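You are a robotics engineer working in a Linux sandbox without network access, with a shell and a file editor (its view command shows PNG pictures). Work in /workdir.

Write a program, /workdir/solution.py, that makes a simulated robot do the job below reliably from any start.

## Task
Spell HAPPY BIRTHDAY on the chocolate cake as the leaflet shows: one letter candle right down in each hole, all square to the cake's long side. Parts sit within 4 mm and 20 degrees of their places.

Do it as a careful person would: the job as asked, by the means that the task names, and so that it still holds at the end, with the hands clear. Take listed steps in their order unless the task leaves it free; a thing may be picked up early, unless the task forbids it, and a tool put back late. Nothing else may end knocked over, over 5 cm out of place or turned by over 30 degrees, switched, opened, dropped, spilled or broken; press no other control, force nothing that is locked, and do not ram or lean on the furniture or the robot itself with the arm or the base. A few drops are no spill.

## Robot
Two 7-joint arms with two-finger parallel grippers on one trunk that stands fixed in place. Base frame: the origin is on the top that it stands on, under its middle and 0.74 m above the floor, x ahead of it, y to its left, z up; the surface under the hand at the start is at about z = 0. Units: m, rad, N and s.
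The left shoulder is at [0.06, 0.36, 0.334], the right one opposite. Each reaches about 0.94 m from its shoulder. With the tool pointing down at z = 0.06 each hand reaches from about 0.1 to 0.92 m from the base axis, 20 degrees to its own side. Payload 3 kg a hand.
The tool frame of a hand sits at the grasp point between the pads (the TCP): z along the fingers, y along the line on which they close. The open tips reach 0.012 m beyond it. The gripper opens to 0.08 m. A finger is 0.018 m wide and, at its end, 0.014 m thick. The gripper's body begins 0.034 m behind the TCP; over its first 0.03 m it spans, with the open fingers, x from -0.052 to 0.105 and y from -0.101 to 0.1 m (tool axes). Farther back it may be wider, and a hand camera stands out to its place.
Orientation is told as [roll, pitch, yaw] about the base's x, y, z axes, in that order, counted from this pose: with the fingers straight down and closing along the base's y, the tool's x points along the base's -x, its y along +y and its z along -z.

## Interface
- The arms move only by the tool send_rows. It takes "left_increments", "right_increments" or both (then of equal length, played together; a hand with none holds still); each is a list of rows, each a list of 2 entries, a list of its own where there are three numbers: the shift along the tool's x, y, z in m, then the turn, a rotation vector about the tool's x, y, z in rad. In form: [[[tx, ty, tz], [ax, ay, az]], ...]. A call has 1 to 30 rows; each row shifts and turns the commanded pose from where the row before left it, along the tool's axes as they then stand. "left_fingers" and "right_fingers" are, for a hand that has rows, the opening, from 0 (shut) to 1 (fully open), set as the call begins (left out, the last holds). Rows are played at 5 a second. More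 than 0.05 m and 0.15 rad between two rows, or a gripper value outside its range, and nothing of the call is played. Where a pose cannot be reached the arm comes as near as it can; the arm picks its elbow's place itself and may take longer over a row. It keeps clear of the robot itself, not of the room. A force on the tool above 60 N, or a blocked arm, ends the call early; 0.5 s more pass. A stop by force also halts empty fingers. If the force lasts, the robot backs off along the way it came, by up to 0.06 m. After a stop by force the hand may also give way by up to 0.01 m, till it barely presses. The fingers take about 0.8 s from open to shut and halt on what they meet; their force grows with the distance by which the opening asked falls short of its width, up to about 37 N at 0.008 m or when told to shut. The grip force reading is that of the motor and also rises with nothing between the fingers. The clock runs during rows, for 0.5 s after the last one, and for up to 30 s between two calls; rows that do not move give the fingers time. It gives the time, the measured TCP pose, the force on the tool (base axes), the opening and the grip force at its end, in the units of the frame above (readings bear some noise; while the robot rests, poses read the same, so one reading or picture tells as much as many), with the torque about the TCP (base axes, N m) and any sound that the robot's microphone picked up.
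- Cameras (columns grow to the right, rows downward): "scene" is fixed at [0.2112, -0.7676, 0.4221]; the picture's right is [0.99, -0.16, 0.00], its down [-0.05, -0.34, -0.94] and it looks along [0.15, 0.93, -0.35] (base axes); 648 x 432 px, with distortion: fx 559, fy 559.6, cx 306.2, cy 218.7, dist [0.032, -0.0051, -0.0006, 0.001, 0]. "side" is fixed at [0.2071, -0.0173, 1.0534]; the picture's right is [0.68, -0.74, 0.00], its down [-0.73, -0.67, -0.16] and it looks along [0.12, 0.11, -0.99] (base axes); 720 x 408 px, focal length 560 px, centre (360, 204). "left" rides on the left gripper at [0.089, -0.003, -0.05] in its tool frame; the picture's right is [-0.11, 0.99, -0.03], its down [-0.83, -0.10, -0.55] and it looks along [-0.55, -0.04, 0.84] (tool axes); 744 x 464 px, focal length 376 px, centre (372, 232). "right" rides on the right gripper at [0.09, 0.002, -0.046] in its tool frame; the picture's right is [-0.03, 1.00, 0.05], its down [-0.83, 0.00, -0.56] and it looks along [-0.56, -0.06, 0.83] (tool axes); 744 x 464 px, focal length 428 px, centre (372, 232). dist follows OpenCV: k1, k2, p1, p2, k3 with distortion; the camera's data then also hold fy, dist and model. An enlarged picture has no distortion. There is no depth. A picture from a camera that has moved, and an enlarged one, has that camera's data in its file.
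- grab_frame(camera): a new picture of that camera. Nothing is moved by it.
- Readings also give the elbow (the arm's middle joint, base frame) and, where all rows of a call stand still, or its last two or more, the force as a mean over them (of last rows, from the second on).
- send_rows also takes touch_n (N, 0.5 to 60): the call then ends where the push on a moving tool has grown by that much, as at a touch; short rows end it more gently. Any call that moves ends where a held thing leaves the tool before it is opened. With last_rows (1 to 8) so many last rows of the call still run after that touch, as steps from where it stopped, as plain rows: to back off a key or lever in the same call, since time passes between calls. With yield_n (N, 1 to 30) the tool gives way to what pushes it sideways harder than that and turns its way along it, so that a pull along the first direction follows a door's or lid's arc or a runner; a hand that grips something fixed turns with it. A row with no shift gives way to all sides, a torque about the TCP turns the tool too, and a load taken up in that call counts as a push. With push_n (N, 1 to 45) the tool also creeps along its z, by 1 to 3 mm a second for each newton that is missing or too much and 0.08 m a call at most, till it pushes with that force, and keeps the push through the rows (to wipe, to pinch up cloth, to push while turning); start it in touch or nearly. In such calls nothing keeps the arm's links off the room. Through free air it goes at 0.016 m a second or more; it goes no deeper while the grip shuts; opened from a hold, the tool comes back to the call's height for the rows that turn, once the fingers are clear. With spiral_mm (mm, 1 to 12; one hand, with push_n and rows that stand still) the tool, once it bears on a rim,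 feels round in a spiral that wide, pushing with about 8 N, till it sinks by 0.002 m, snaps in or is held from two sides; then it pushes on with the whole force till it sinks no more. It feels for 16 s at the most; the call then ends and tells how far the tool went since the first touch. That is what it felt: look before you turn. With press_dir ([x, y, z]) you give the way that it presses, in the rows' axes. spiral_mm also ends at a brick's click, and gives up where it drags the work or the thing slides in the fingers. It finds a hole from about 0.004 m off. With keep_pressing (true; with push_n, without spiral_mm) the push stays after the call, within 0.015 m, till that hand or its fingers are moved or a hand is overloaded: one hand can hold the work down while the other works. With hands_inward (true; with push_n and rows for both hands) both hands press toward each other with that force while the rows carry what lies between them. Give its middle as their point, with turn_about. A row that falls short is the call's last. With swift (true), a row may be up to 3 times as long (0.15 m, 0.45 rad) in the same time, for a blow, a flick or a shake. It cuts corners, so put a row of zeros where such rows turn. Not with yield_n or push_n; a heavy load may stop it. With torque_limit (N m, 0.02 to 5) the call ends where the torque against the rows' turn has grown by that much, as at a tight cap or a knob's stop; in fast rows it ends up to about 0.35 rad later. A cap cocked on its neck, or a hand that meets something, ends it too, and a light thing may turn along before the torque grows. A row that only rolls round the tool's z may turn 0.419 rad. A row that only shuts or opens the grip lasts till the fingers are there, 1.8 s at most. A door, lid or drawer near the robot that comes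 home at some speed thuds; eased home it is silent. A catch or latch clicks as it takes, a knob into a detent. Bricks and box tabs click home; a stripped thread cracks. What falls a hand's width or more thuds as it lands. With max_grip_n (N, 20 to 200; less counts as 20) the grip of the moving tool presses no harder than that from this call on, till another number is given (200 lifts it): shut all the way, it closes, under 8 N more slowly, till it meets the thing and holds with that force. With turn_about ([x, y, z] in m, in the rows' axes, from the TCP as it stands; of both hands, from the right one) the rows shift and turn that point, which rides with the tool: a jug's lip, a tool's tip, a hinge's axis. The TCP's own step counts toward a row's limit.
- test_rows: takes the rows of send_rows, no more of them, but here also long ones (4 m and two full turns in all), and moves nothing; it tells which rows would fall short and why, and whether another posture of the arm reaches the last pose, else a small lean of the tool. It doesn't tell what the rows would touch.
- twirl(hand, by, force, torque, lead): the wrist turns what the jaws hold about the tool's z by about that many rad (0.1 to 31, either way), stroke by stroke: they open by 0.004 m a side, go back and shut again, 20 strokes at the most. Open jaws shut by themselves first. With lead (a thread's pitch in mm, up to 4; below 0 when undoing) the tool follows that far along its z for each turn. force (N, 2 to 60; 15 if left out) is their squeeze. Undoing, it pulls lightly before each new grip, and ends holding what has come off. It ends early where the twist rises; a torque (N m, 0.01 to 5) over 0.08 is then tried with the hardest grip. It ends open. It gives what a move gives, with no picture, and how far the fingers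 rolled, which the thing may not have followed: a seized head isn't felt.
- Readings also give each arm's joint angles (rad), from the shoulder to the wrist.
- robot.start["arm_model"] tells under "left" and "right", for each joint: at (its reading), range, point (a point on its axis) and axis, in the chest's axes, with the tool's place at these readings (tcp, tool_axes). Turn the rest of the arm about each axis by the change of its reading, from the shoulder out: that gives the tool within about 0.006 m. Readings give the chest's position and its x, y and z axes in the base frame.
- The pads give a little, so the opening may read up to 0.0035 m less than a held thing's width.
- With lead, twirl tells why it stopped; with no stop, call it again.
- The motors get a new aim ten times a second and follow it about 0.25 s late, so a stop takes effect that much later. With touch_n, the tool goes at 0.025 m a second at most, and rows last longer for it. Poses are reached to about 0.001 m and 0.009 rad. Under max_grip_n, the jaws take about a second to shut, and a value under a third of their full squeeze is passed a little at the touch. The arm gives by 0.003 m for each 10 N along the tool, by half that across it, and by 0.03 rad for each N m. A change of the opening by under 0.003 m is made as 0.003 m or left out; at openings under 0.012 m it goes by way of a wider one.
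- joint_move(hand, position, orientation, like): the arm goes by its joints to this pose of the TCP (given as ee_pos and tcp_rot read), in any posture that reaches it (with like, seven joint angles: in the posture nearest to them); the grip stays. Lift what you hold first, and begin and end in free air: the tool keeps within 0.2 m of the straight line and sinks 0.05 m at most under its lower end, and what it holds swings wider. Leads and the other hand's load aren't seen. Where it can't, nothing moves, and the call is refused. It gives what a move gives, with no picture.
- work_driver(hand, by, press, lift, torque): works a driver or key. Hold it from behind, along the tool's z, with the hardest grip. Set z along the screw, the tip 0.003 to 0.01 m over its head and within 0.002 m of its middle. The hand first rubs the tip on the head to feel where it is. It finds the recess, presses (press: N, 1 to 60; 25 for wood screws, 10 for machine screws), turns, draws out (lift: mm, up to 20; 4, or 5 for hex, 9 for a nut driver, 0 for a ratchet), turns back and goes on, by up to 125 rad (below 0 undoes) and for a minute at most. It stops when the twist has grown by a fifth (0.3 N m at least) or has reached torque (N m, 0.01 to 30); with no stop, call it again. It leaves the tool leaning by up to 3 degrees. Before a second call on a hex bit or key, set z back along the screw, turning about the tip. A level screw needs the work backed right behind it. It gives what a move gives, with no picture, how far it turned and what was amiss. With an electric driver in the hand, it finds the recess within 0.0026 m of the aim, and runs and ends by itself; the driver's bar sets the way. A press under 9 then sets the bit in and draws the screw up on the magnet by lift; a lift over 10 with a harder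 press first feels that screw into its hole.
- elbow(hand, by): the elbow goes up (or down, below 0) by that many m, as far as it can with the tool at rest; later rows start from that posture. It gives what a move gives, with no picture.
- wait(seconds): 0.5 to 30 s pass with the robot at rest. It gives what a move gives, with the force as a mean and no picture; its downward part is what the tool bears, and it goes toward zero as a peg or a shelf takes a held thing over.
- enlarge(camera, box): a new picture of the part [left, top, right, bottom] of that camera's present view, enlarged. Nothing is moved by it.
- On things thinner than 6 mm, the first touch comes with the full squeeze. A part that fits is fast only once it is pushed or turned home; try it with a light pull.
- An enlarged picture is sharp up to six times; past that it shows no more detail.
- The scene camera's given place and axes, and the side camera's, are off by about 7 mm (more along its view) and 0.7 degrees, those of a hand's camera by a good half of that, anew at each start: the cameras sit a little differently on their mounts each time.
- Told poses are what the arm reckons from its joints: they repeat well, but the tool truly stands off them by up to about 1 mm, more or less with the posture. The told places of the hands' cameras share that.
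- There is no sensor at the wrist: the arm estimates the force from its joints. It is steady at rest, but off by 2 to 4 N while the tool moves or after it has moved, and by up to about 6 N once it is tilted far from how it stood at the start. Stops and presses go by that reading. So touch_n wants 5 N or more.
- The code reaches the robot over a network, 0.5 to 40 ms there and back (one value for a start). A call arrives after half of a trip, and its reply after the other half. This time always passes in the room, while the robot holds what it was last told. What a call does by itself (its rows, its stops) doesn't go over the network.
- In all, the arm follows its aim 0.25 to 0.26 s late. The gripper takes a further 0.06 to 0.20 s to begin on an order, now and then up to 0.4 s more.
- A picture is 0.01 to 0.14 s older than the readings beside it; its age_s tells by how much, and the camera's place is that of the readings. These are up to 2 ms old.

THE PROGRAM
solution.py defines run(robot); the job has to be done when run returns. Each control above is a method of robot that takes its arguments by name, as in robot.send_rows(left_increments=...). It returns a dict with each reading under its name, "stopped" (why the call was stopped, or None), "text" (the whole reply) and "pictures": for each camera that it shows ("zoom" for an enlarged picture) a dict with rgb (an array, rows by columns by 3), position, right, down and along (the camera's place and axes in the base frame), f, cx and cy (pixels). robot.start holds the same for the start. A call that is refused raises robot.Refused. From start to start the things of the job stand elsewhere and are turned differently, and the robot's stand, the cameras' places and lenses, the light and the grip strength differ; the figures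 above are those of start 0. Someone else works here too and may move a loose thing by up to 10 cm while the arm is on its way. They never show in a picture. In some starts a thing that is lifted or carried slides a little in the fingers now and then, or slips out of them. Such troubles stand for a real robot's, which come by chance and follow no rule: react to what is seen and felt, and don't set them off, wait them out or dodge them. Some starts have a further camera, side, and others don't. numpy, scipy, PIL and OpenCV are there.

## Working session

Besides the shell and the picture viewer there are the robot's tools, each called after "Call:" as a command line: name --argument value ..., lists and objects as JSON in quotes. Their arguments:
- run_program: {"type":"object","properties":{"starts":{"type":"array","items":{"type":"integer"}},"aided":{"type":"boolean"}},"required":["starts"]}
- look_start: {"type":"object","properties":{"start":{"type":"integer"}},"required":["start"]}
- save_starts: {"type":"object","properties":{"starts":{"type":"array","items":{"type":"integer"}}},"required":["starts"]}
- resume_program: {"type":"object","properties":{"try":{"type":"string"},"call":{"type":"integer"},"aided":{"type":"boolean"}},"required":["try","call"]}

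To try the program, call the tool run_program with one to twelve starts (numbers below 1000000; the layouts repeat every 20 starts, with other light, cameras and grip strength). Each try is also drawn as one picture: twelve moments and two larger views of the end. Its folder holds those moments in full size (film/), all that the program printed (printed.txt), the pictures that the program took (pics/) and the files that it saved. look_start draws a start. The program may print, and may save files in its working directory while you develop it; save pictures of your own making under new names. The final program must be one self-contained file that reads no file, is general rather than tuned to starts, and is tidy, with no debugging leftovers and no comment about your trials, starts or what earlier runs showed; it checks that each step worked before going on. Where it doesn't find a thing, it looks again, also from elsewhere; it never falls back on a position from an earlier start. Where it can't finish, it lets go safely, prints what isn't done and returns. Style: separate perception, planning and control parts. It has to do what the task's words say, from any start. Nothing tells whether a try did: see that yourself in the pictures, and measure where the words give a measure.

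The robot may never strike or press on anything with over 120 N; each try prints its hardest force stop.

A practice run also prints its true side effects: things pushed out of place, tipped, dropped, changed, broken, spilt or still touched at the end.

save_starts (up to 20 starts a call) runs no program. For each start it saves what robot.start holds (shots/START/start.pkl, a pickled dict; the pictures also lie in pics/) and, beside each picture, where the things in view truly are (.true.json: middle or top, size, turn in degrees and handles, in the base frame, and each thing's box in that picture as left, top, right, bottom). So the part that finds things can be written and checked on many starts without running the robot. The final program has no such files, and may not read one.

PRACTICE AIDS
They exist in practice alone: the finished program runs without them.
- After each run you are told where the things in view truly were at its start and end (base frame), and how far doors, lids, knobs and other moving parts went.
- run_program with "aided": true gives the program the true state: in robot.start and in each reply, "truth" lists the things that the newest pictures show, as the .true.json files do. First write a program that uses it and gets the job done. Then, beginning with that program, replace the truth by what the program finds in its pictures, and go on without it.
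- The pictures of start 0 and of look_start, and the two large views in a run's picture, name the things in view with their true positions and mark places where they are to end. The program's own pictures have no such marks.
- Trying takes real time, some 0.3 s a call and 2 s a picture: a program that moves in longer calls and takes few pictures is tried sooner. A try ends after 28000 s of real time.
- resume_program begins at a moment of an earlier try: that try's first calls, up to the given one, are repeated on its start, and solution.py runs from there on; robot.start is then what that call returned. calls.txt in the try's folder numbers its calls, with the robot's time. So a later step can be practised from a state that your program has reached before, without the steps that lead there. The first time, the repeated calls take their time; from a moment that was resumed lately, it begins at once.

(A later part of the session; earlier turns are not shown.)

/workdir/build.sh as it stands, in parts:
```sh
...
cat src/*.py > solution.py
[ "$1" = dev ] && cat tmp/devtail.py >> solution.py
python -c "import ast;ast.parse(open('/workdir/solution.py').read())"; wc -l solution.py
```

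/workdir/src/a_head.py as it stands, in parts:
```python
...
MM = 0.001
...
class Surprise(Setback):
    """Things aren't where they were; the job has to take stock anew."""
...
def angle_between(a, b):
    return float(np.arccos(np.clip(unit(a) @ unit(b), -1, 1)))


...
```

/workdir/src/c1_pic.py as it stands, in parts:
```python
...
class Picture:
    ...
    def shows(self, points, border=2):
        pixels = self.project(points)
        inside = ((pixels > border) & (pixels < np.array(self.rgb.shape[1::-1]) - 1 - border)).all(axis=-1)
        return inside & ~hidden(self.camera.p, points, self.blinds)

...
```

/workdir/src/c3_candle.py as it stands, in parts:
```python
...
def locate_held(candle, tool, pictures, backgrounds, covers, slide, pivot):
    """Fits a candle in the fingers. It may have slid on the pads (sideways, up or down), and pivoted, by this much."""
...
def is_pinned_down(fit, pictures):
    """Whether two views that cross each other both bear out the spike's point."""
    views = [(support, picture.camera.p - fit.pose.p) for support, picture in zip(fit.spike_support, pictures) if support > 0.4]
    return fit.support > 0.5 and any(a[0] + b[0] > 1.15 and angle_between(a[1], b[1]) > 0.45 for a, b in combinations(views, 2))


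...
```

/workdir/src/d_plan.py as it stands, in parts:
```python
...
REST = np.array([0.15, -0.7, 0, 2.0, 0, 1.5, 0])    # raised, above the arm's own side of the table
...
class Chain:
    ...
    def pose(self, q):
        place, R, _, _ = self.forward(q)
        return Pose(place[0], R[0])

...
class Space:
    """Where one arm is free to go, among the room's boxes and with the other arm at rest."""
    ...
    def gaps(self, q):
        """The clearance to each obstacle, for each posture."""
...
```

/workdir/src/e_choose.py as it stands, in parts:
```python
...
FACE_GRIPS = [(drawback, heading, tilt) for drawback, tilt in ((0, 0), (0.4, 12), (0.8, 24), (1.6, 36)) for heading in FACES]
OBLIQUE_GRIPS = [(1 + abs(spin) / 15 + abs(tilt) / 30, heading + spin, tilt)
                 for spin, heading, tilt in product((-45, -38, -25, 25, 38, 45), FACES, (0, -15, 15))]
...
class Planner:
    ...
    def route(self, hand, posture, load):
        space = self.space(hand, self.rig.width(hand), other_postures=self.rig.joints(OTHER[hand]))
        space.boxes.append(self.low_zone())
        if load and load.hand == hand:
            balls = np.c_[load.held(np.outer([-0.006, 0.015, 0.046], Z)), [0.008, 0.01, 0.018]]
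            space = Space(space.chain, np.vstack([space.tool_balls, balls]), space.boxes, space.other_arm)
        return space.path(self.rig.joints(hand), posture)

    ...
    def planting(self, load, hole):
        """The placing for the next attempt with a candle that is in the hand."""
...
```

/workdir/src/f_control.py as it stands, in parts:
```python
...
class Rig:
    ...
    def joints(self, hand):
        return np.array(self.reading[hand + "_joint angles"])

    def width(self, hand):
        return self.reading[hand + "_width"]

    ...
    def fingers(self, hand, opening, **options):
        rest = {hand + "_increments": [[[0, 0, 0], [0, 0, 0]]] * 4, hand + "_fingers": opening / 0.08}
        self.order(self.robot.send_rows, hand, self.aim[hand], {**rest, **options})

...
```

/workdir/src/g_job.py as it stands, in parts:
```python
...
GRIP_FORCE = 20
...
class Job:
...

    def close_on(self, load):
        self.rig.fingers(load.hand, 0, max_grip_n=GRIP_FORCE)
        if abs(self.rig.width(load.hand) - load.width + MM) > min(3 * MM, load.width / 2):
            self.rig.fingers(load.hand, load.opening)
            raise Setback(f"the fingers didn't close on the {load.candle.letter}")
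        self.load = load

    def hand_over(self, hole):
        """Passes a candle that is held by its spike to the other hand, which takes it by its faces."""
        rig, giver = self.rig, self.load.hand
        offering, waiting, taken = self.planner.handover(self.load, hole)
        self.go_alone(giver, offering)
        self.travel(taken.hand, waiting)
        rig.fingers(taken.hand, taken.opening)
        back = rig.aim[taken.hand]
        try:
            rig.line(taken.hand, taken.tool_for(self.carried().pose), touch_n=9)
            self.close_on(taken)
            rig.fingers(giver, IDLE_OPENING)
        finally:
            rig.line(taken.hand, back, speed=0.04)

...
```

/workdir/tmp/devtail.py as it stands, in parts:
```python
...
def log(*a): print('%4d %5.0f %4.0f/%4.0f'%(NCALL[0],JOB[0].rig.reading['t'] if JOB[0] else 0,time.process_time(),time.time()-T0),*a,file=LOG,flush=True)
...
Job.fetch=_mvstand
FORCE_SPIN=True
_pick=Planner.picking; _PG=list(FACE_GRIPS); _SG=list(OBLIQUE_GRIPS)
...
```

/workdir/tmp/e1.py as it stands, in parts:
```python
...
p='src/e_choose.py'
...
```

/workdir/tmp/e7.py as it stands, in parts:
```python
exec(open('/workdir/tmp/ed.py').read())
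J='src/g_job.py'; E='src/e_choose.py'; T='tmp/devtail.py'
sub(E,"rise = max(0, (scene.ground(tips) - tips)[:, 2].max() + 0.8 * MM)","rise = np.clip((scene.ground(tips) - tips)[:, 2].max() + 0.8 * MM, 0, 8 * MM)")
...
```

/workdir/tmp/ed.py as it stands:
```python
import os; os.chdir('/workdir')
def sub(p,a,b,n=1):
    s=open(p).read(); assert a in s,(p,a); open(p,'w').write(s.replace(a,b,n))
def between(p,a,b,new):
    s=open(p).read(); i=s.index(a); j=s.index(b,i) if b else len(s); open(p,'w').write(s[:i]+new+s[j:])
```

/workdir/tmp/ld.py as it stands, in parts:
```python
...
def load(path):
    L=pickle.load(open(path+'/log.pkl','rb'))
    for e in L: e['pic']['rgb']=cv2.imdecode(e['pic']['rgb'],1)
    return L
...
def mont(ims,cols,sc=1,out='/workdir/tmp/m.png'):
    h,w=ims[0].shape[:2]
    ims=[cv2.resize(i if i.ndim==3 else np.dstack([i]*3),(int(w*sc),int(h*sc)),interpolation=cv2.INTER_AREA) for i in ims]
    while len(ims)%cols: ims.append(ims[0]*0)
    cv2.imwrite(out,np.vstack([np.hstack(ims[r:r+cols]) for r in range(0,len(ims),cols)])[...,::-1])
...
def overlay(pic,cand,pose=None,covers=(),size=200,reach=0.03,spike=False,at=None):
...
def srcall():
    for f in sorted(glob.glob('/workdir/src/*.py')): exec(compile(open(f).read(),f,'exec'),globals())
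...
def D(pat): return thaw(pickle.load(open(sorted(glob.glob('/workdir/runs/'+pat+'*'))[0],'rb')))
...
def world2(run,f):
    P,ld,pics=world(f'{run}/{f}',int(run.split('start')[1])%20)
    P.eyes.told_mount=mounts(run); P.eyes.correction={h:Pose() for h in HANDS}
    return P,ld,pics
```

```bash
cd /workdir; F='s/ +/ /g; s/^ ?([0-9]+) [0-9]+ [0-9]+\/ ?[0-9]+/\1/; s/array//g'; sed -E "$F" runs/034_start301/log.txt | grep -E "PICK . P|locate_held P|spike of the P|seated P" | uniq | cut -c1-150 | head -32
```

```text
198 PICK 2 P right [ 0.396 0.234 -0.001] w 9 spin -45 tilt 0.0 1.12 [ 0.942 0.569 0.135 1.653 -0.091 0.926 0.523]
219 locate_held P sup 0.27 [0.92] tip [ 1.9 -0.1 -1.1] mid [ 1.6 -0.4 -1.1] rot [ 0.3 -0.3 -0.2] 
222 locate_held P sup 0.72 [0.88 0.96] tip [ 1.8 -0.3 -0.7] mid [-3.1 -0. -0.9] rot [-0.3 -6.1 -0.8] 
225 locate_held P sup 0.81 [0.92 0.96] tip [0.3 0.2 0.2] mid [-0. 0.1 0.2] rot [ 0.1 -0.3 0.1] 
235 seated P sup 0.93 [] tip [-0.7 0.4 0.9] mid [-1.3 0.2 0.9] rot [ 0.1 -0.7 1.3] 
235 PICK 3 P left [ 0.298 -0.329 -0.002] w 9 spin 45 tilt 0.0 1.41 [ 0.799 0.817 0.61 1.379 -0.488 1.098 0.542]
250 PICK 3 P left [ 0.298 -0.33 -0.002] w 9 spin 0 tilt 0.0 1.39 [ 0.781 0.827 0.639 1.377 -0.513 1.105 -0.227]
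288 PICK 3 P left [ 0.299 -0.329 -0.002] w 9 spin 0 tilt 0.0 1.59 [ 0.744 0.854 0.701 1.367 -0.57 1.125 -2.533]
307 locate_held P sup 0.00 [0.89] tip [ 1.7 -0. -1.5] mid [ 1.5 0.4 -1.5] rot [-0.5 -0.2 0. ] 
310 locate_held P sup 0.00 [0.91 0.85] tip [ 2.2 -0.2 -0.2] mid [-1.8 -0. -0.3] rot [-0.2 -5. -0. ] 
313 locate_held P sup 0.30 [0.92 0.85 0.91] tip [ 2.3 -0.3 -0.2] mid [-2.4 -0.2 -0.4] rot [-0. -5.8 -0.2] 
316 locate_held P sup 0.02 [0.9 0.87 0.89 0.89] tip [ 2.3 -0.2 -0. ] mid [-2.6 -0.1 -0.3] rot [-0.2 -6. 0. ] 
318 locate_held P sup 0.48 [0.87 0.9 0.84 0.88 0.66] tip [ 2.3 -0.2 0.2] mid [-2.9 -0.2 -0.1] rot [ 0. -6.4 0.3] 
318 SETBACK Setback the spike of the P doesn't show clearly [([-0.267, 0.902, 1.237, 2.161, -1.107, 0.977, -3.334]), ([ 0.182, -0.195, -0.063, 2.313, 
325 locate_held P sup 0.00 [0.91] tip [ 1.6 -0. -1.4] mid [ 1.4 0.4 -1.4] rot [-0.6 -0.2 -0. ] 
328 locate_held P sup 0.00 [0.94 0.92] tip [ 3.1 -0. 0.9] mid [-2.1 0.2 0.6] rot [-0.2 -6.5 -0. ] 
330 locate_held P sup 0.09 [0.83 0.78 0.6 ] tip [ 1.8 -0.3 -0.2] mid [-4.1 -0.3 -0.5] rot [-0. -7.3 -0. ] 
332 locate_held P sup 0.27 [0.73 0.69 0.78 0.89] tip [ 1.5 -0.3 0.1] mid [-3.8 -0.3 -0.2] rot [ 0.1 -6.5 -0.1] 
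335 locate_held P sup 0.41 [0.84 0.59 0.73 0.84 0.83] tip [ 1.7 -0.1 0. ] mid [-3.7 -0.3 -0.3] rot [ 0.2 -6.8 -0.4] 
335 SETBACK Setback the spike of the P doesn't show clearly [([-0.204, 0.915, 1.222, 2.115, -1.098, 0.988, -3.318]), ([-1.011, -0.89 , 0.195, 2.927, 0
382 locate_held P sup 0.00 [0.88] tip [ 1.5 0.1 -2. ] mid [ 1.4 0.6 -2. ] rot [-0.7 -0.2 0. ] 
385 locate_held P sup 0.20 [0.91 0.91] tip [ 3.1 -0. -0.1] mid [-2.7 0.2 -0.5] rot [-0.3 -7.3 0. ] 
388 locate_held P sup 0.19 [0.91 0.92 0.89] tip [ 3. 0. -0.2] mid [-2.8 0.3 -0.6] rot [-0.3 -7.3 0. ] 
390 locate_held P sup 0.40 [0.9 0.91 0.89 0.22] tip [ 3. 0.1 -0.2] mid [-3.1 0.3 -0.6] rot [-0.3 -7.5 -0.1] 
393 locate_held P sup 0.46 [0.9 0.91 0.9 0.22 0.91] tip [ 3. 0.1 -0.2] mid [-2.9 0.3 -0.6] rot [-0.2 -7.3 -0.3] 
393 SETBACK Setback the spike of the P doesn't show clearly [([-0.328, 0.892, 1.255, 2.201, -1.112, 0.969, -3.348]), ([ 0.131, -1.283, 0.525, 2.871, 0
401 locate_held P sup 0.00 [0.91] tip [ 1.8 0.3 -1.7] mid [ 1.6 0.7 -1.7] rot [-0.6 -0.3 0. ] 
404 locate_held P sup 0.30 [0.92 0.67] tip [3.1 0.1 0.3] mid [-2.6 0.2 -0.1] rot [-0.2 -7.1 -0. ] 
404 locate_held P sup 0.01 [0.88 0.7 ] tip [3.2 0.2 0.6] mid [-2.8 0. 0.2] rot [ 0.2 -7.4 -0.4] 
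407 locate_held P sup 0.01 [0.9 0.72 0.9 ] tip [3.2 0.1 0.6] mid [-2.7 0.1 0.2] rot [ 0. -7.2 -0.5] 
410 locate_held P sup 0.41 [0.91 0.66 0.9 0.82] tip [3.2 0.1 0.5] mid [-2.7 0.1 0.2] rot [-0. -7.3 -0. ] 
410 locate_held P sup 0.04 [0.86 0.72 0.88 0.86] tip [3.3 0.2 0.9] mid [-2.7 -0. 0.5] rot [ 0.4 -7.5 -0.9] 
```

```bash
cd /workdir; cat > tmp/q.py <<'EOF'
exec(open('/workdir/tmp/ld.py').read()); srcall()
c,tool,pics,PAL,cov,*r=D('034_start301/d0318_locate_held')
fit=locate_held(c,tool,pics,PAL,cov,*r); print(fit.support,c.colour,[p.cast for p in pics])
mont([overlay(p,c,fit.pose,cov,300,0.04,True,c.pose(0.03*Z)) for p in pics],5)
EOF
python tmp/q.py; sed -n 1,135p src/c3_candle.py; sed -n 219,274p src/c3_candle.py
```

```text
0.5689788973228644 [-0.4187  0.2321] [array([-0.0271,  0.0902]), array([-0.0209,  0.0763]), array([-0.0138,  0.0645]), array([-0.0341,  0.0795]), array([0.   , 0.076])]
# ======================================================================================
# Perception: the pose of a candle
# ======================================================================================

def chroma(rgb):
    level = np.log(rgb + 8.0)
    return level[..., [0, 2]] - level[..., 1:2]


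def colour_distance(tints, colour):
    """Distance from a colour, which may appear paler or deeper."""
    colour = np.asarray(colour, np.float32)
    depth = np.clip(tints @ colour / max(colour @ colour, 1e-6), 0.8, 1.35)
    return np.linalg.norm(tints - depth[..., None] * colour, axis=-1)


def colour_cast(rgb, backgrounds):
    """The shift of all colours in a picture, judged by the backgrounds that it shows."""
    tints = chroma(cv2.resize(rgb, None, fx=0.15, fy=0.15, interpolation=cv2.INTER_AREA)).reshape(-1, 2)
    offsets = (tints[:, None] - np.array(backgrounds)).reshape(-1, 2)
    cast = np.zeros(2)
    for radius in (0.18, 0.14, 0.1):
        near = offsets[np.linalg.norm(offsets - cast, axis=1) < radius]
        if len(near) > 0.05 * len(tints):
            cast = np.median(near, axis=0).clip(-0.14, 0.14)
    return cast


def rivals_of(letter, colour, backgrounds):
    return backgrounds + [rival for other, rival in COLOURS.items()
                          if other != letter and np.linalg.norm(np.subtract(rival, colour)) > 0.25]


def likeness(tints, colour, rivals):
    """From 0 to 1: how much nearer the tints are to the colour than to any of its rivals."""
    other = np.min([colour_distance(tints, rival) for rival in rivals], axis=0)
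    return 0.5 + 0.5 * np.tanh((np.minimum(other, 0.6) - colour_distance(tints, colour)) / 0.07)


def paleness(rgb, step):
    """From 0 to 1: how much paler each point of an image with this step is than its surroundings."""
    pale = rgb.min(axis=-1).astype(np.uint8)
    return np.clip((pale / (cv2.medianBlur(pale, 2 * round(0.036 / step) + 1) + 5.0) - 1) / 0.2, 0, 1)


@dataclass
class Fit:
    pose: Pose
    support: float          # the share of the letter's outline that the pictures bear out
    spike_support: list     # the same for the spike's point, picture by picture


class CandleView:
    """One picture's evidence on one candle, redrawn as if the camera were aimed at it."""

    STEP = 0.5 * MM

    def __init__(self, picture, candle, backgrounds, covers, reach):
        self.picture, self.shape, self.colour, self.covers = picture, candle.shape, candle.colour, covers
        self.rivals = rivals_of(candle.letter, candle.colour, backgrounds)
        self.not_white = backgrounds + [colour for colour in COLOURS.values() if colour != GREY]
        self.eye = picture.camera.p
        self.grain = max(picture.pixel_size(candle.middle), 0.12 * MM)
        self.image = blurred(picture.rgb, 0.7 * self.grain / picture.pixel_size(candle.middle))
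        distance = np.linalg.norm(candle.middle - self.eye)
        self.margin = int(reach / self.STEP) + 1
        half = self.margin + int(28 * MM / self.STEP)
        aimed = Pose(self.eye, swing(picture.camera.R[:, 2], candle.middle - self.eye) @ picture.camera.R)
        self.closeup = Picture(np.zeros((2 * half + 1,) * 2), aimed, distance / self.STEP, np.array([half, half]))
        plane = self.eye + distance * self.closeup.rays(np.indices(self.closeup.rgb.shape)[::-1].transpose(1, 2, 0))
        rgb = picture.sample(self.image, plane)
        like = likeness(chroma(rgb) - picture.cast, self.colour, self.rivals)
        if candle.letter == WHITE and not candle.upright:       # the table may be grey, too
            like *= paleness(rgb, self.STEP)
        self.vote = ((2 * like - 1) * picture.sees(plane, covers)).astype(np.float32)

    def silhouette(self, pose):
        mask = np.zeros(self.vote.shape, np.uint8)
        for piece in np.rint(16 * self.closeup.project(pose(self.shape.pieces)).clip(-500, 1500)).astype(np.int32):
            cv2.fillConvexPoly(mask, cv2.convexHull(piece), 1, shift=4)
        return mask

    def agreement(self, pose, shifts):
        """How well the letter's silhouette matches the colours, for each shift of the pose."""
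        inner = slice(self.margin, -self.margin)
        mask = self.silhouette(pose)[inner, inner]
        band = cv2.dilate(mask, np.ones((11, 11), np.uint8)) - mask
        stencil = mask / max(mask.sum(), 1) - band / max(band.sum(), 1)
        score = cv2.matchTemplate(self.vote, stencil.astype(np.float32) / 2, cv2.TM_CCORR)
        middle = pose(self.shape.middle)
        offsets = self.closeup.project(middle + shifts) - self.closeup.project(middle) + self.margin
        columns, rows = np.rint(offsets).astype(int).clip(0, 2 * self.margin).T
        return score[rows, columns]

    def edges(self, pose, span, spike):
        """Outline points, their outward directions, how far out the picture's edge lies, and how clear it is."""
        eye = pose.local(self.eye)
        points, normals = self.shape.spike_edges(eye) if spike else self.shape.letter_edges(eye)
        points, normals = pose(points), normals @ pose.R.T
        beside = self.closeup.sample(self.silhouette(pose).astype(np.float32), (points + (not spike) * MM * normals)[None])[0]
        seen = (beside < 0.3) & self.picture.sees(points, self.covers)
        points, normals = points[seen], normals[seen]
        if not seen.any():
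            return points, normals, np.zeros(0), np.zeros(0)
        step = self.grain / 2
        side = max(3, int(0.7 * MM / step))
        ticks = np.arange(-int(span / step) - side - 2, int(span / step) + side + 3) * step
        strips = self.picture.sample(self.image, points[:, None] + ticks[:, None] * normals[:, None])
        tints = chroma(strips) - self.picture.cast
        like = likeness(tints, GREY, self.not_white) if spike else likeness(tints, self.colour, self.rivals)
        inside, outside = like[:, :-2 * side], like[:, 2 * side:]
        before, after = strips[:, side - 2:-side - 2], strips[:, side + 2:len(ticks) - side + 2]
        contrast = np.linalg.norm(before - after, axis=2) / (strips.mean(axis=(1, 2))[:, None] + 20)
        if spike:
            plausible = (0.4 + 0.6 * inside) * np.where((before - after).sum(2) > 0, 1, 0.6)
        else:
            plausible = inside * (1 - (0.5 if self.shape.letter == WHITE else 0.9) * outside)
        ticks = ticks[side:-side]
        ridge = np.pad((contrast[:, 1:-1] >= contrast[:, :-2]) & (contrast[:, 1:-1] > contrast[:, 2:]), ((0, 0), (1, 1)))
        clarity = ridge * plausible * contrast / (contrast + 0.25)
        best = (clarity * np.exp(-0.5 * (ticks / span) ** 2)).argmax(1).clip(1, len(ticks) - 2)
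        rows = np.arange(len(best))
        a, b, c = (contrast[rows, best + k] for k in (-1, 0, 1))
        offsets = ticks[best] + step * np.clip(0.5 * (a - c) / np.minimum(a - 2 * b + c, -1e-6), -1, 1)
        return points, normals, offsets, np.minimum(clarity[rows, best] / 0.2, 1)


def search_candle(views, poses, shifts):
    """Each pose at its best shift, with its score."""
    found = []
    for pose in poses:
        score = np.mean([view.agreement(pose, shifts) for view in views], axis=0)
        found.append((score.max(), pose.shifted(shifts[score.argmax()])))
    return sorted(found, key=first, reverse=True)


def spike_evidence(picture, near):
    """A map of thin, pale things, and the picture's pixels per cell of it."""
    shrink = max(1.0, 0.5 * MM / picture.pixel_size(near))
    pale = cv2.resize(picture.rgb.min(axis=2), None, fx=1 / shrink, fy=1 / shrink, interpolation=cv2.INTER_AREA)
    pale = blurred(pale, 1)
    ground = cv2.morphologyEx(pale, cv2.MORPH_OPEN, cv2.getStructuringElement(cv2.MORPH_ELLIPSE, (13, 13)))
    return blurred(np.tanh((pale - ground) / (pale + 10) / 0.25), 1), shrink


def pivoted(pose, tool, angle):
    """The pose of a held candle after it has pivoted on the pads."""
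    return tool @ Pose(R=turn(angle * Y)) @ tool.inv() @ pose


def search_spike(pictures, poses, shifts):
    """The shifted pose whose spike lies best on something thin and pale, and ends where that ends."""
    heights = np.r_[-5, -3.5, -2, 2:13:2, 15:28:3] * MM
    weights = np.r_[[-1.2] * 3, [1] * 6, [0.6] * 5] / 9
    evidence = [spike_evidence(picture, poses[len(poses) // 2].p) for picture in pictures]
    found = []
    for pose in poses:
        points = shifts[:, None] + pose(heights[:, None] * Z)
        score = sum(resample(thin, (picture.project(points) + 0.5) / shrink - 0.5) @ weights
                    for picture, (thin, shrink) in zip(pictures, evidence)) - 5 * np.linalg.norm(shifts, axis=1)
        found.append((score.max(), pose.shifted(shifts[score.argmax()])))
    return max(found, key=first)[1]


def locate_held(candle, tool, pictures, backgrounds, covers, slide, pivot):
    """Fits a candle in the fingers. It may have slid on the pads (sideways, up or down), and pivoted, by this much."""
    closing = np.abs(tool.R[:, 1] @ candle.pose.R) > 0.7
    shifts = shift_grid(np.where(closing, MM, [slide[0], *slide]), MM) @ candle.pose.R.T
    poses = [pivoted(candle.pose, tool, angle) for angle in np.arange(-pivot, pivot + 0.01, 0.02)]
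    views = [CandleView(picture, candle, backgrounds, covers, max(slide) + 4 * MM) for picture in pictures]
    starts = (candle.pose, search_spike(pictures, poses, shifts), search_candle(views, poses[::5], shifts)[0][1])
    spread = np.r_[np.where(closing, 0.002, 0.005), np.where(closing, np.clip(pivot, 0.03, 0.2), 0.03)]
    fits = [refine_candle(views, start, spread, spike_weight=2) for start in starts]
    return max(fits, key=lambda fit: fit.support + sum(fit.spike_support))


def is_pinned_down(fit, pictures):
    """Whether two views that cross each other both bear out the spike's point."""
    views = [(support, picture.camera.p - fit.pose.p) for support, picture in zip(fit.spike_support, pictures) if support > 0.4]
    return fit.support > 0.5 and any(a[0] + b[0] > 1.15 and angle_between(a[1], b[1]) > 0.45 for a, b in combinations(views, 2))


def has_keeled_over(candle, tool, picture):
    """Whether a held candle has pivoted far on the pads, as it does when its spike is pressed on the icing."""
    thin, shrink = spike_evidence(picture, candle.pose.p)
    angles = np.arange(-0.81, 0.82, 0.03)
    shanks = np.array([pivoted(candle.pose, tool, angle)(np.outer(np.arange(10, 28, 2), MM * Z)) for angle in angles])
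    score = np.percentile(resample(thin, (picture.project(shanks) + 0.5) / shrink - 0.5), 30, axis=1)
    return score[np.abs(angles) > 0.3].max() > score[np.abs(angles) < 0.2].max() + 0.45
```

View /workdir/tmp/m.png

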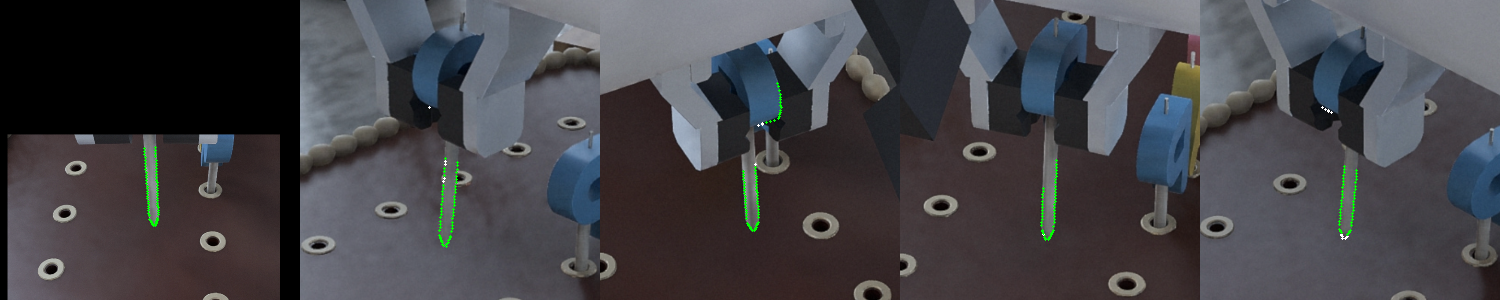

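```bash
cd /workdir; cat > tmp/e1.py <<'EOF'
exec(open('/workdir/tmp/ed.py').read())
between('src/c3_candle.py','def is_pinned_down','def has_keeled_over','''def is_pinned_down(fit, pictures):
    """Whether two views that cross each other both bear out the spike's point; the more so, if little of the letter shows."""
    views = [(support, picture.camera.p - fit.pose.p) for support, picture in zip(fit.spike_support, pictures) if support > 0.4]
    needed = 1.15 if fit.support > 0.5 else 1.65
    return any(a[0] + b[0] > needed and angle_between(a[1], b[1]) > 0.45 for a, b in combinations(views, 2))


''')
EOF
python tmp/e1.py; cat > tmp/q.py <<'EOF'
exec(open('/workdir/tmp/ld.py').read()); srcall()
import re
_path=Space.path
def spy(s,a,b,**k):
    global SP; SP=s; return _path(s,a,b,**k)
Space.path=spy
for f in sorted(glob.glob('runs/03[1-4]*/log.txt')):
  last=-9
  for l in open(f):
    if 'no clear way' in l and '031_start208' not in f:
        n=int(l.split()[0]); 
        if n-last<3: last=n; continue
        last=n; h='left' if 'left' in l else 'right'; run=f.split('/')[1]
        P,ld,pics=world2(run,f'd{n:04d}_set'); q=P.rig.joints(h)
        goal=P.planting(ld,min(set(range(13))-P.scene.done)).posture if ld and ld.hand==h else REST
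        r=[P.route(h,goal,ld) is not None for _ in range(4)]
        print(run,n,h,bool(ld),q,'\n  goal',goal,r,'rest',P.route(h,REST,ld) is not None)
        g=SP.gaps(np.linspace(q,goal,12)); k=np.nonzero(g.min(1)<0.012)[0]
        for i in k: print('   ',i-len(g),(g[i]*1000).round())
EOF
python tmp/q.py
```

```text
031_start202 458 right False [-1.281  0.653  2.094  2.868 -0.845  0.689 -2.998] 
  goal [ 0.15 -0.7   0.    2.    0.    1.5   0.  ] [False, False, False, False] rest False
    -31 [180. 157. 135. 105.  59.  22.  11. -26. -33. -12.  32.  89.]
    -19 [199. 155. 109.  50.  19.  21.   6.  50. 127. 216. 307. 399.]
    -12 [ 85.  38.  11.  26.  80. 135. 201. 264. 320. 396. 412. 416.]
    -11 [ 90.  38.  10.  26.  80. 129. 196. 254. 313. 389. 394. 398.]
    -5 [ 67.  29.   2.  -9.   3.  39.  98. 176. 216. 213. 208. 202.]
    -1 [  5.  -7. -32. -39. -53. -32.  14.  52.  76. 128. 180. 250.]
031_start210 243 left False [-0.185  0.358  1.354  2.34  -0.195  0.927  0.944] 
  goal [ 0.15 -0.7   0.    2.    0.    1.5   0.  ] [False, False, False, False] rest False
    -33 [61. 67. 72. 75. 77. 77. 77. 70. 56. 41. 24.  5.]
    -1 [   1.  -24.  -32.  -59. -102. -114.  -85.  -60.  -29.   20.   82.  153.]
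034_start249 155 left True [ 0.161 -0.696 -0.005  1.997 -0.002  1.501  0.007] 
  goal [ 0.15 -0.7   0.    2.    0.    1.5   0.  ] [True, True, True, True] rest True
    -32 [1. 1. 1. 1. 1. 2. 2. 2. 2. 2. 2. 2.]
    -31 [-8. -8. -8. -8. -8. -8. -8. -8. -8. -8. -8. -8.]
034_start318 507 left True [-2.51   0.794  2.157  2.925 -0.644  1.058  0.836] 
  goal [-1.0416  0.4854  1.72    2.6582 -0.7868  0.5122 -3.0994] [False, False, False, False] rest False
    -32 [ -83.  -95. -103. -105. -103.  -96.  -86.  -71.  -53.  -33.  -10.   15.]
    -31 [-20. -12. -14.   5.  30.  41.  38.  47.  48.  35.  32.  40.]
034_start318 820 left False [-1.065  0.412  1.82   2.67  -0.67   0.536 -3.114] 
  goal [ 0.15 -0.7   0.    2.    0.    1.5   0.  ] [False, False, False, False] rest False
    -30 [192. 167. 143.  91.  49.  31.  29.  11.  17.  42.  85. 137.]
    -1 [ -4. -18. -22. -22. -20. -20.   5.  22.  71. 116. 155. 226.]
```

```bash
cd /workdir; cat > tmp/e1.py <<'EOF'
exec(open('/workdir/tmp/ed.py').read())
between('src/d_plan.py','        for count, spread in ((0, 0)','            others = np','''        for count, spread, blend in ((0, 0, 1), (60, 0.2, 0.5), (60, 0.4, 0.5), (150, 0.35, 0.05), (100, 0.7, 0.2)):
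            extra = self.random.dirichlet([blend] * 3, count) @ nodes[:3] + self.random.normal(0, spread, (count, 7))
''')
EOF
python tmp/e1.py; time python tmp/q.py | grep -v "^    "
```

```text
031_start202 458 right False [-1.281  0.653  2.094  2.868 -0.845  0.689 -2.998] 
  goal [ 0.15 -0.7   0.    2.    0.    1.5   0.  ] [False, False, False, False] rest False
031_start210 243 left False [-0.185  0.358  1.354  2.34  -0.195  0.927  0.944] 
  goal [ 0.15 -0.7   0.    2.    0.    1.5   0.  ] [False, False, False, False] rest False
034_start249 155 left True [ 0.161 -0.696 -0.005  1.997 -0.002  1.501  0.007] 
  goal [ 0.15 -0.7   0.    2.    0.    1.5   0.  ] [True, True, True, True] rest True
034_start318 507 left True [-2.51   0.794  2.157  2.925 -0.644  1.058  0.836] 
  goal [-1.0416  0.4854  1.72    2.6582 -0.7868  0.5122 -3.0994] [True, True, True, False] rest True
034_start318 820 left False [-1.065  0.412  1.82   2.67  -0.67   0.536 -3.114] 
  goal [ 0.15 -0.7   0.    2.    0.    1.5   0.  ] [True, True, False, False] rest False
real	0m28.718s
user	0m28.711s
sys	0m0.136s
```

```bash
cd /workdir; cat > tmp/e1.py <<'EOF'
exec(open('/workdir/tmp/ed.py').read())
between('src/g_job.py','    def close_on','    def hand_over','''    def close_on(self, load):
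        with suppress(Setback):
            self.rig.fingers(load.hand, 0, max_grip_n=GRIP_FORCE)
            if abs(self.rig.width(load.hand) - load.width + MM) < min(3 * MM, load.width / 2):
                self.load = load
                return
        self.rig.fingers(load.hand, load.opening)
        raise Surprise(f"the fingers didn't close squarely on the {load.candle.letter}")

''')
sub('src/e_choose.py','1 + abs(spin) / 15 + abs','1 + (spin / 22) ** 2 + abs')
sub('tmp/devtail.py','FORCE_SPIN=True','FORCE_SPIN=False')
EOF
python tmp/e1.py; ./build.sh dev; sed -n 1,50p src/a_head.py; F='s/ +/ /g; s/^ ?([0-9]+) [0-9]+ [0-9]+\/ ?[0-9]+/\1/; s/array//g'; sed -E "$F" runs/034_start249/log.txt | grep -B5 -A3 "no clear way\|SETBACK.*blocked" | cut -c1-180;  sed -E "$F" runs/034_start229/log.txt | grep -B6 -A3 "SETBACK.*force on" | cut -c1-180
```

```text
2264 solution.py
"""Spell HAPPY BIRTHDAY on the cake with the letter candles.

One hand carries a candle while the other hand's camera watches. Both cameras measure the spike
against the rings on the cake, and the spike is then led down into its hole.

Parts: geometry, models of the things, perception, planning, control, and the job itself.
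"""
from collections import Counter
from contextlib import suppress
from dataclasses import dataclass, field, replace
from itertools import combinations, product
from operator import itemgetter

import cv2
import numpy as np
from scipy.optimize import least_squares, linear_sum_assignment
from scipy.sparse.csgraph import dijkstra
from scipy.spatial.transform import Rotation

HANDS = ("left", "right")
OTHER = {"left": "right", "right": "left"}
SIDE = {"left": 1.0, "right": -1.0}
MM = 0.001
X, Y, Z = np.eye(3)
TOOL_DOWN = np.diag([-1.0, 1.0, -1.0])
first = itemgetter(0)


class Setback(Exception):
    """A step did not work; the job gets clear and tries again."""


class Refusal(Setback):
    """The robot would not make a move."""


class OutOfView(Setback):
    """The cameras can't be brought to look at a place."""


class Surprise(Setback):
    """Things aren't where they were; the job has to take stock anew."""


# ======================================================================================
# Geometry
# ======================================================================================

def unit(v):
    v = np.asarray(v, float)
150 confirm P sup 0.93 [] tip [ 0. -0.9 0.1] mid [-0.3 -1. 0.1] rot [ 0. -0.3 -0.5] 
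153 send_ [0.322 0.131 0.095] 0.0095 [0.1, 1.0, 0.7] []
154 send_ [0.322 0.13 0.193] 0.0095 [0.8, 1.2, -0.2] []
155 joint [ 0.331 -0.093 0.2 ] 0.0095 [0.5, 0.2, 2.3] []
155 hole 2 True top [ 0.836 -0.281 -0.063 2.766 -0.028 0.654 -0.723] watch [ 1.18 -0.217 -0.459 2.823 -1.799 -0.017 1.462] [-0.202 -0.131 0.105]
155 SETBACK Refusal the left arm found no clear way [([ 0.161, -0.696, -0.005, 1.997, -0.002, 1.501, 0.007]), ([ 0.836, -0.281, -0.063, 2.766, -0.028, 0.654, -0.723])]
156 joint [ 0.33 -0.114 0.2 ] 0.0095 [0.6, -0.5, 1.4] []
156 hole 2 True top [ 0.813 -0.328 -0.082 2.81 -0.042 0.658 -0.745] watch [ 0.122 0.036 0.531 1.981 0.105 1.104 -1.919] [-0.184 0.227 0.31 ]
159 rings right 4 of 3 [ 0.2 -0.3 0.4] [ 0.5 0.7 -0. ]
--
374 SETBACK Setback the fingers didn't close on the I [([ 0.145, -0.698, 0.002, 1.997, 0.002, 1.504, -0.002]), ([-0.311, 0.12 , -0.182, 2.859, 0.286, 0.426, -3.037])]
376 PICK 6 I right [ 0.319 -0.504 0.004] w 9 spin 0 tilt 0.0 1.72 [ 0.49 -1.146 -1.196 2.923 -1.115 1.235 -1.208]
381 confirm I sup 0.93 [] tip [-1. 1.9 -0. ] mid [-1.2 2.3 -0. ] rot [-0.6 -0.3 0.3] 
383 confirm I sup 0.91 [] tip [-0.1 -1.3 0.2] mid [-0.2 -0.9 0.2] rot [-0.5 -0.1 0.5] 
384 !! send_rows stopped in row 2 (right hand): the arm was blocked (arm near the robot's body); the commanded pose is now the measured one []
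384 SETBACK Setback the right arm fell short: stopped in row 2 (right hand): the arm was blocked (arm near the robot's body); the commanded pose is now the measured one [([ 0.145, 
386 PICK 6 I right [ 0.32 -0.503 0.004] w 9 spin 0 tilt 12.0 1.09 [-1.471 -0.789 0.987 2.883 0.912 1.142 0.39 ]
391 confirm I sup 0.97 [] tip [ 3.7 0.3 -0.2] mid [ 4.1 0.1 -0.2] rot [0.2 0.4 0.2] 
393 confirm I sup 0.96 [] tip [ 0.3 -0.1 -0. ] mid [ 0.7 -0.1 -0. ] rot [-0. 0.4 0.2] 
734 send_ [ 0.283 -0.174 0.097] 0.0094 [1.1, -0.2, 0.1] []
738 seated A sup 0.95 [] tip [0.2 0.3 1. ] mid [ 1.2 -0.1 1. ] rot [ 0.5 1.2 -0.1] 
738 PICK 12 Y left [0.412 0.246 0.004] w 9 spin -45 tilt 15.0 0.62 [ 0.216 -0.268 0.028 2.769 0.419 0.708 1.154]
744 confirm Y sup 0.96 [] tip [-0.6 -0.1 -0. ] mid [-0.2 0. -0. ] rot [-0.1 0.5 0.9] 
746 confirm Y sup 0.98 [] tip [-0.3 0.6 0. ] mid [-0.1 0.6 0. ] rot [ 0.1 0.2 -0.1] 
747 !! send_rows stopped in row 2 (left hand): the force on the tool changed by as much as was asked; the commanded pose now lies on the row's line, as far along as the tool got []
747 SETBACK Setback the left arm fell short: stopped in row 2 (left hand): the force on the tool changed by as much as was asked; the commanded pose now lies on the row's line, as 
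749 PICK 12 Y left [0.412 0.247 0.004] w 9 spin 0 tilt 0.0 0.54 [ 0.346 -0.289 -0.036 2.797 -0.018 0.634 -0.777]
754 confirm Y sup 0.99 [] tip [ 0.5 -0.2 0.1] mid [ 0.5 -0.4 0.1] rot [0.2 0.1 0.3] 
756 confirm Y sup 0.96 [] tip [0.4 0. 0. ] mid [ 0.3 -0. 0. ] rot [ 0. -0.1 -0.1] 
```

```bash
cd /workdir && cat build.sh && ./build.sh dev && wc -l solution.py src/*.py tmp/devtail.py && ls runs | tail -8 && grep -nE "^(DROPS|MOVES|FORCE_SPIN)" tmp/devtail.py; python -c "import solution"; df -h /workdir | tail -1
```

```text
#!/bin/bash
cd /workdir
cat src/*.py > solution.py
[ "$1" = dev ] && cat tmp/devtail.py >> solution.py
python -c "import ast;ast.parse(open('/workdir/solution.py').read())"; wc -l solution.py
2264 solution.py
  2264 solution.py
   138 src/a_head.py
   234 src/b_models.py
    73 src/c1_pic.py
   145 src/c2_cake.py
   275 src/c3_candle.py
    92 src/c4_stand.py
    36 src/c5_fallen.py
   222 src/d_plan.py
   408 src/e_choose.py
   122 src/f_control.py
   404 src/g_job.py
   115 tmp/devtail.py
  4528 total
032_start300
032_start304
033_start229
033_start300
034_start229
034_start249
034_start301
034_start318
72:DROPS={}
81:MOVES={}
101:FORCE_SPIN=False
/dev/vda        252G  9.0G   73G  11% /
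```

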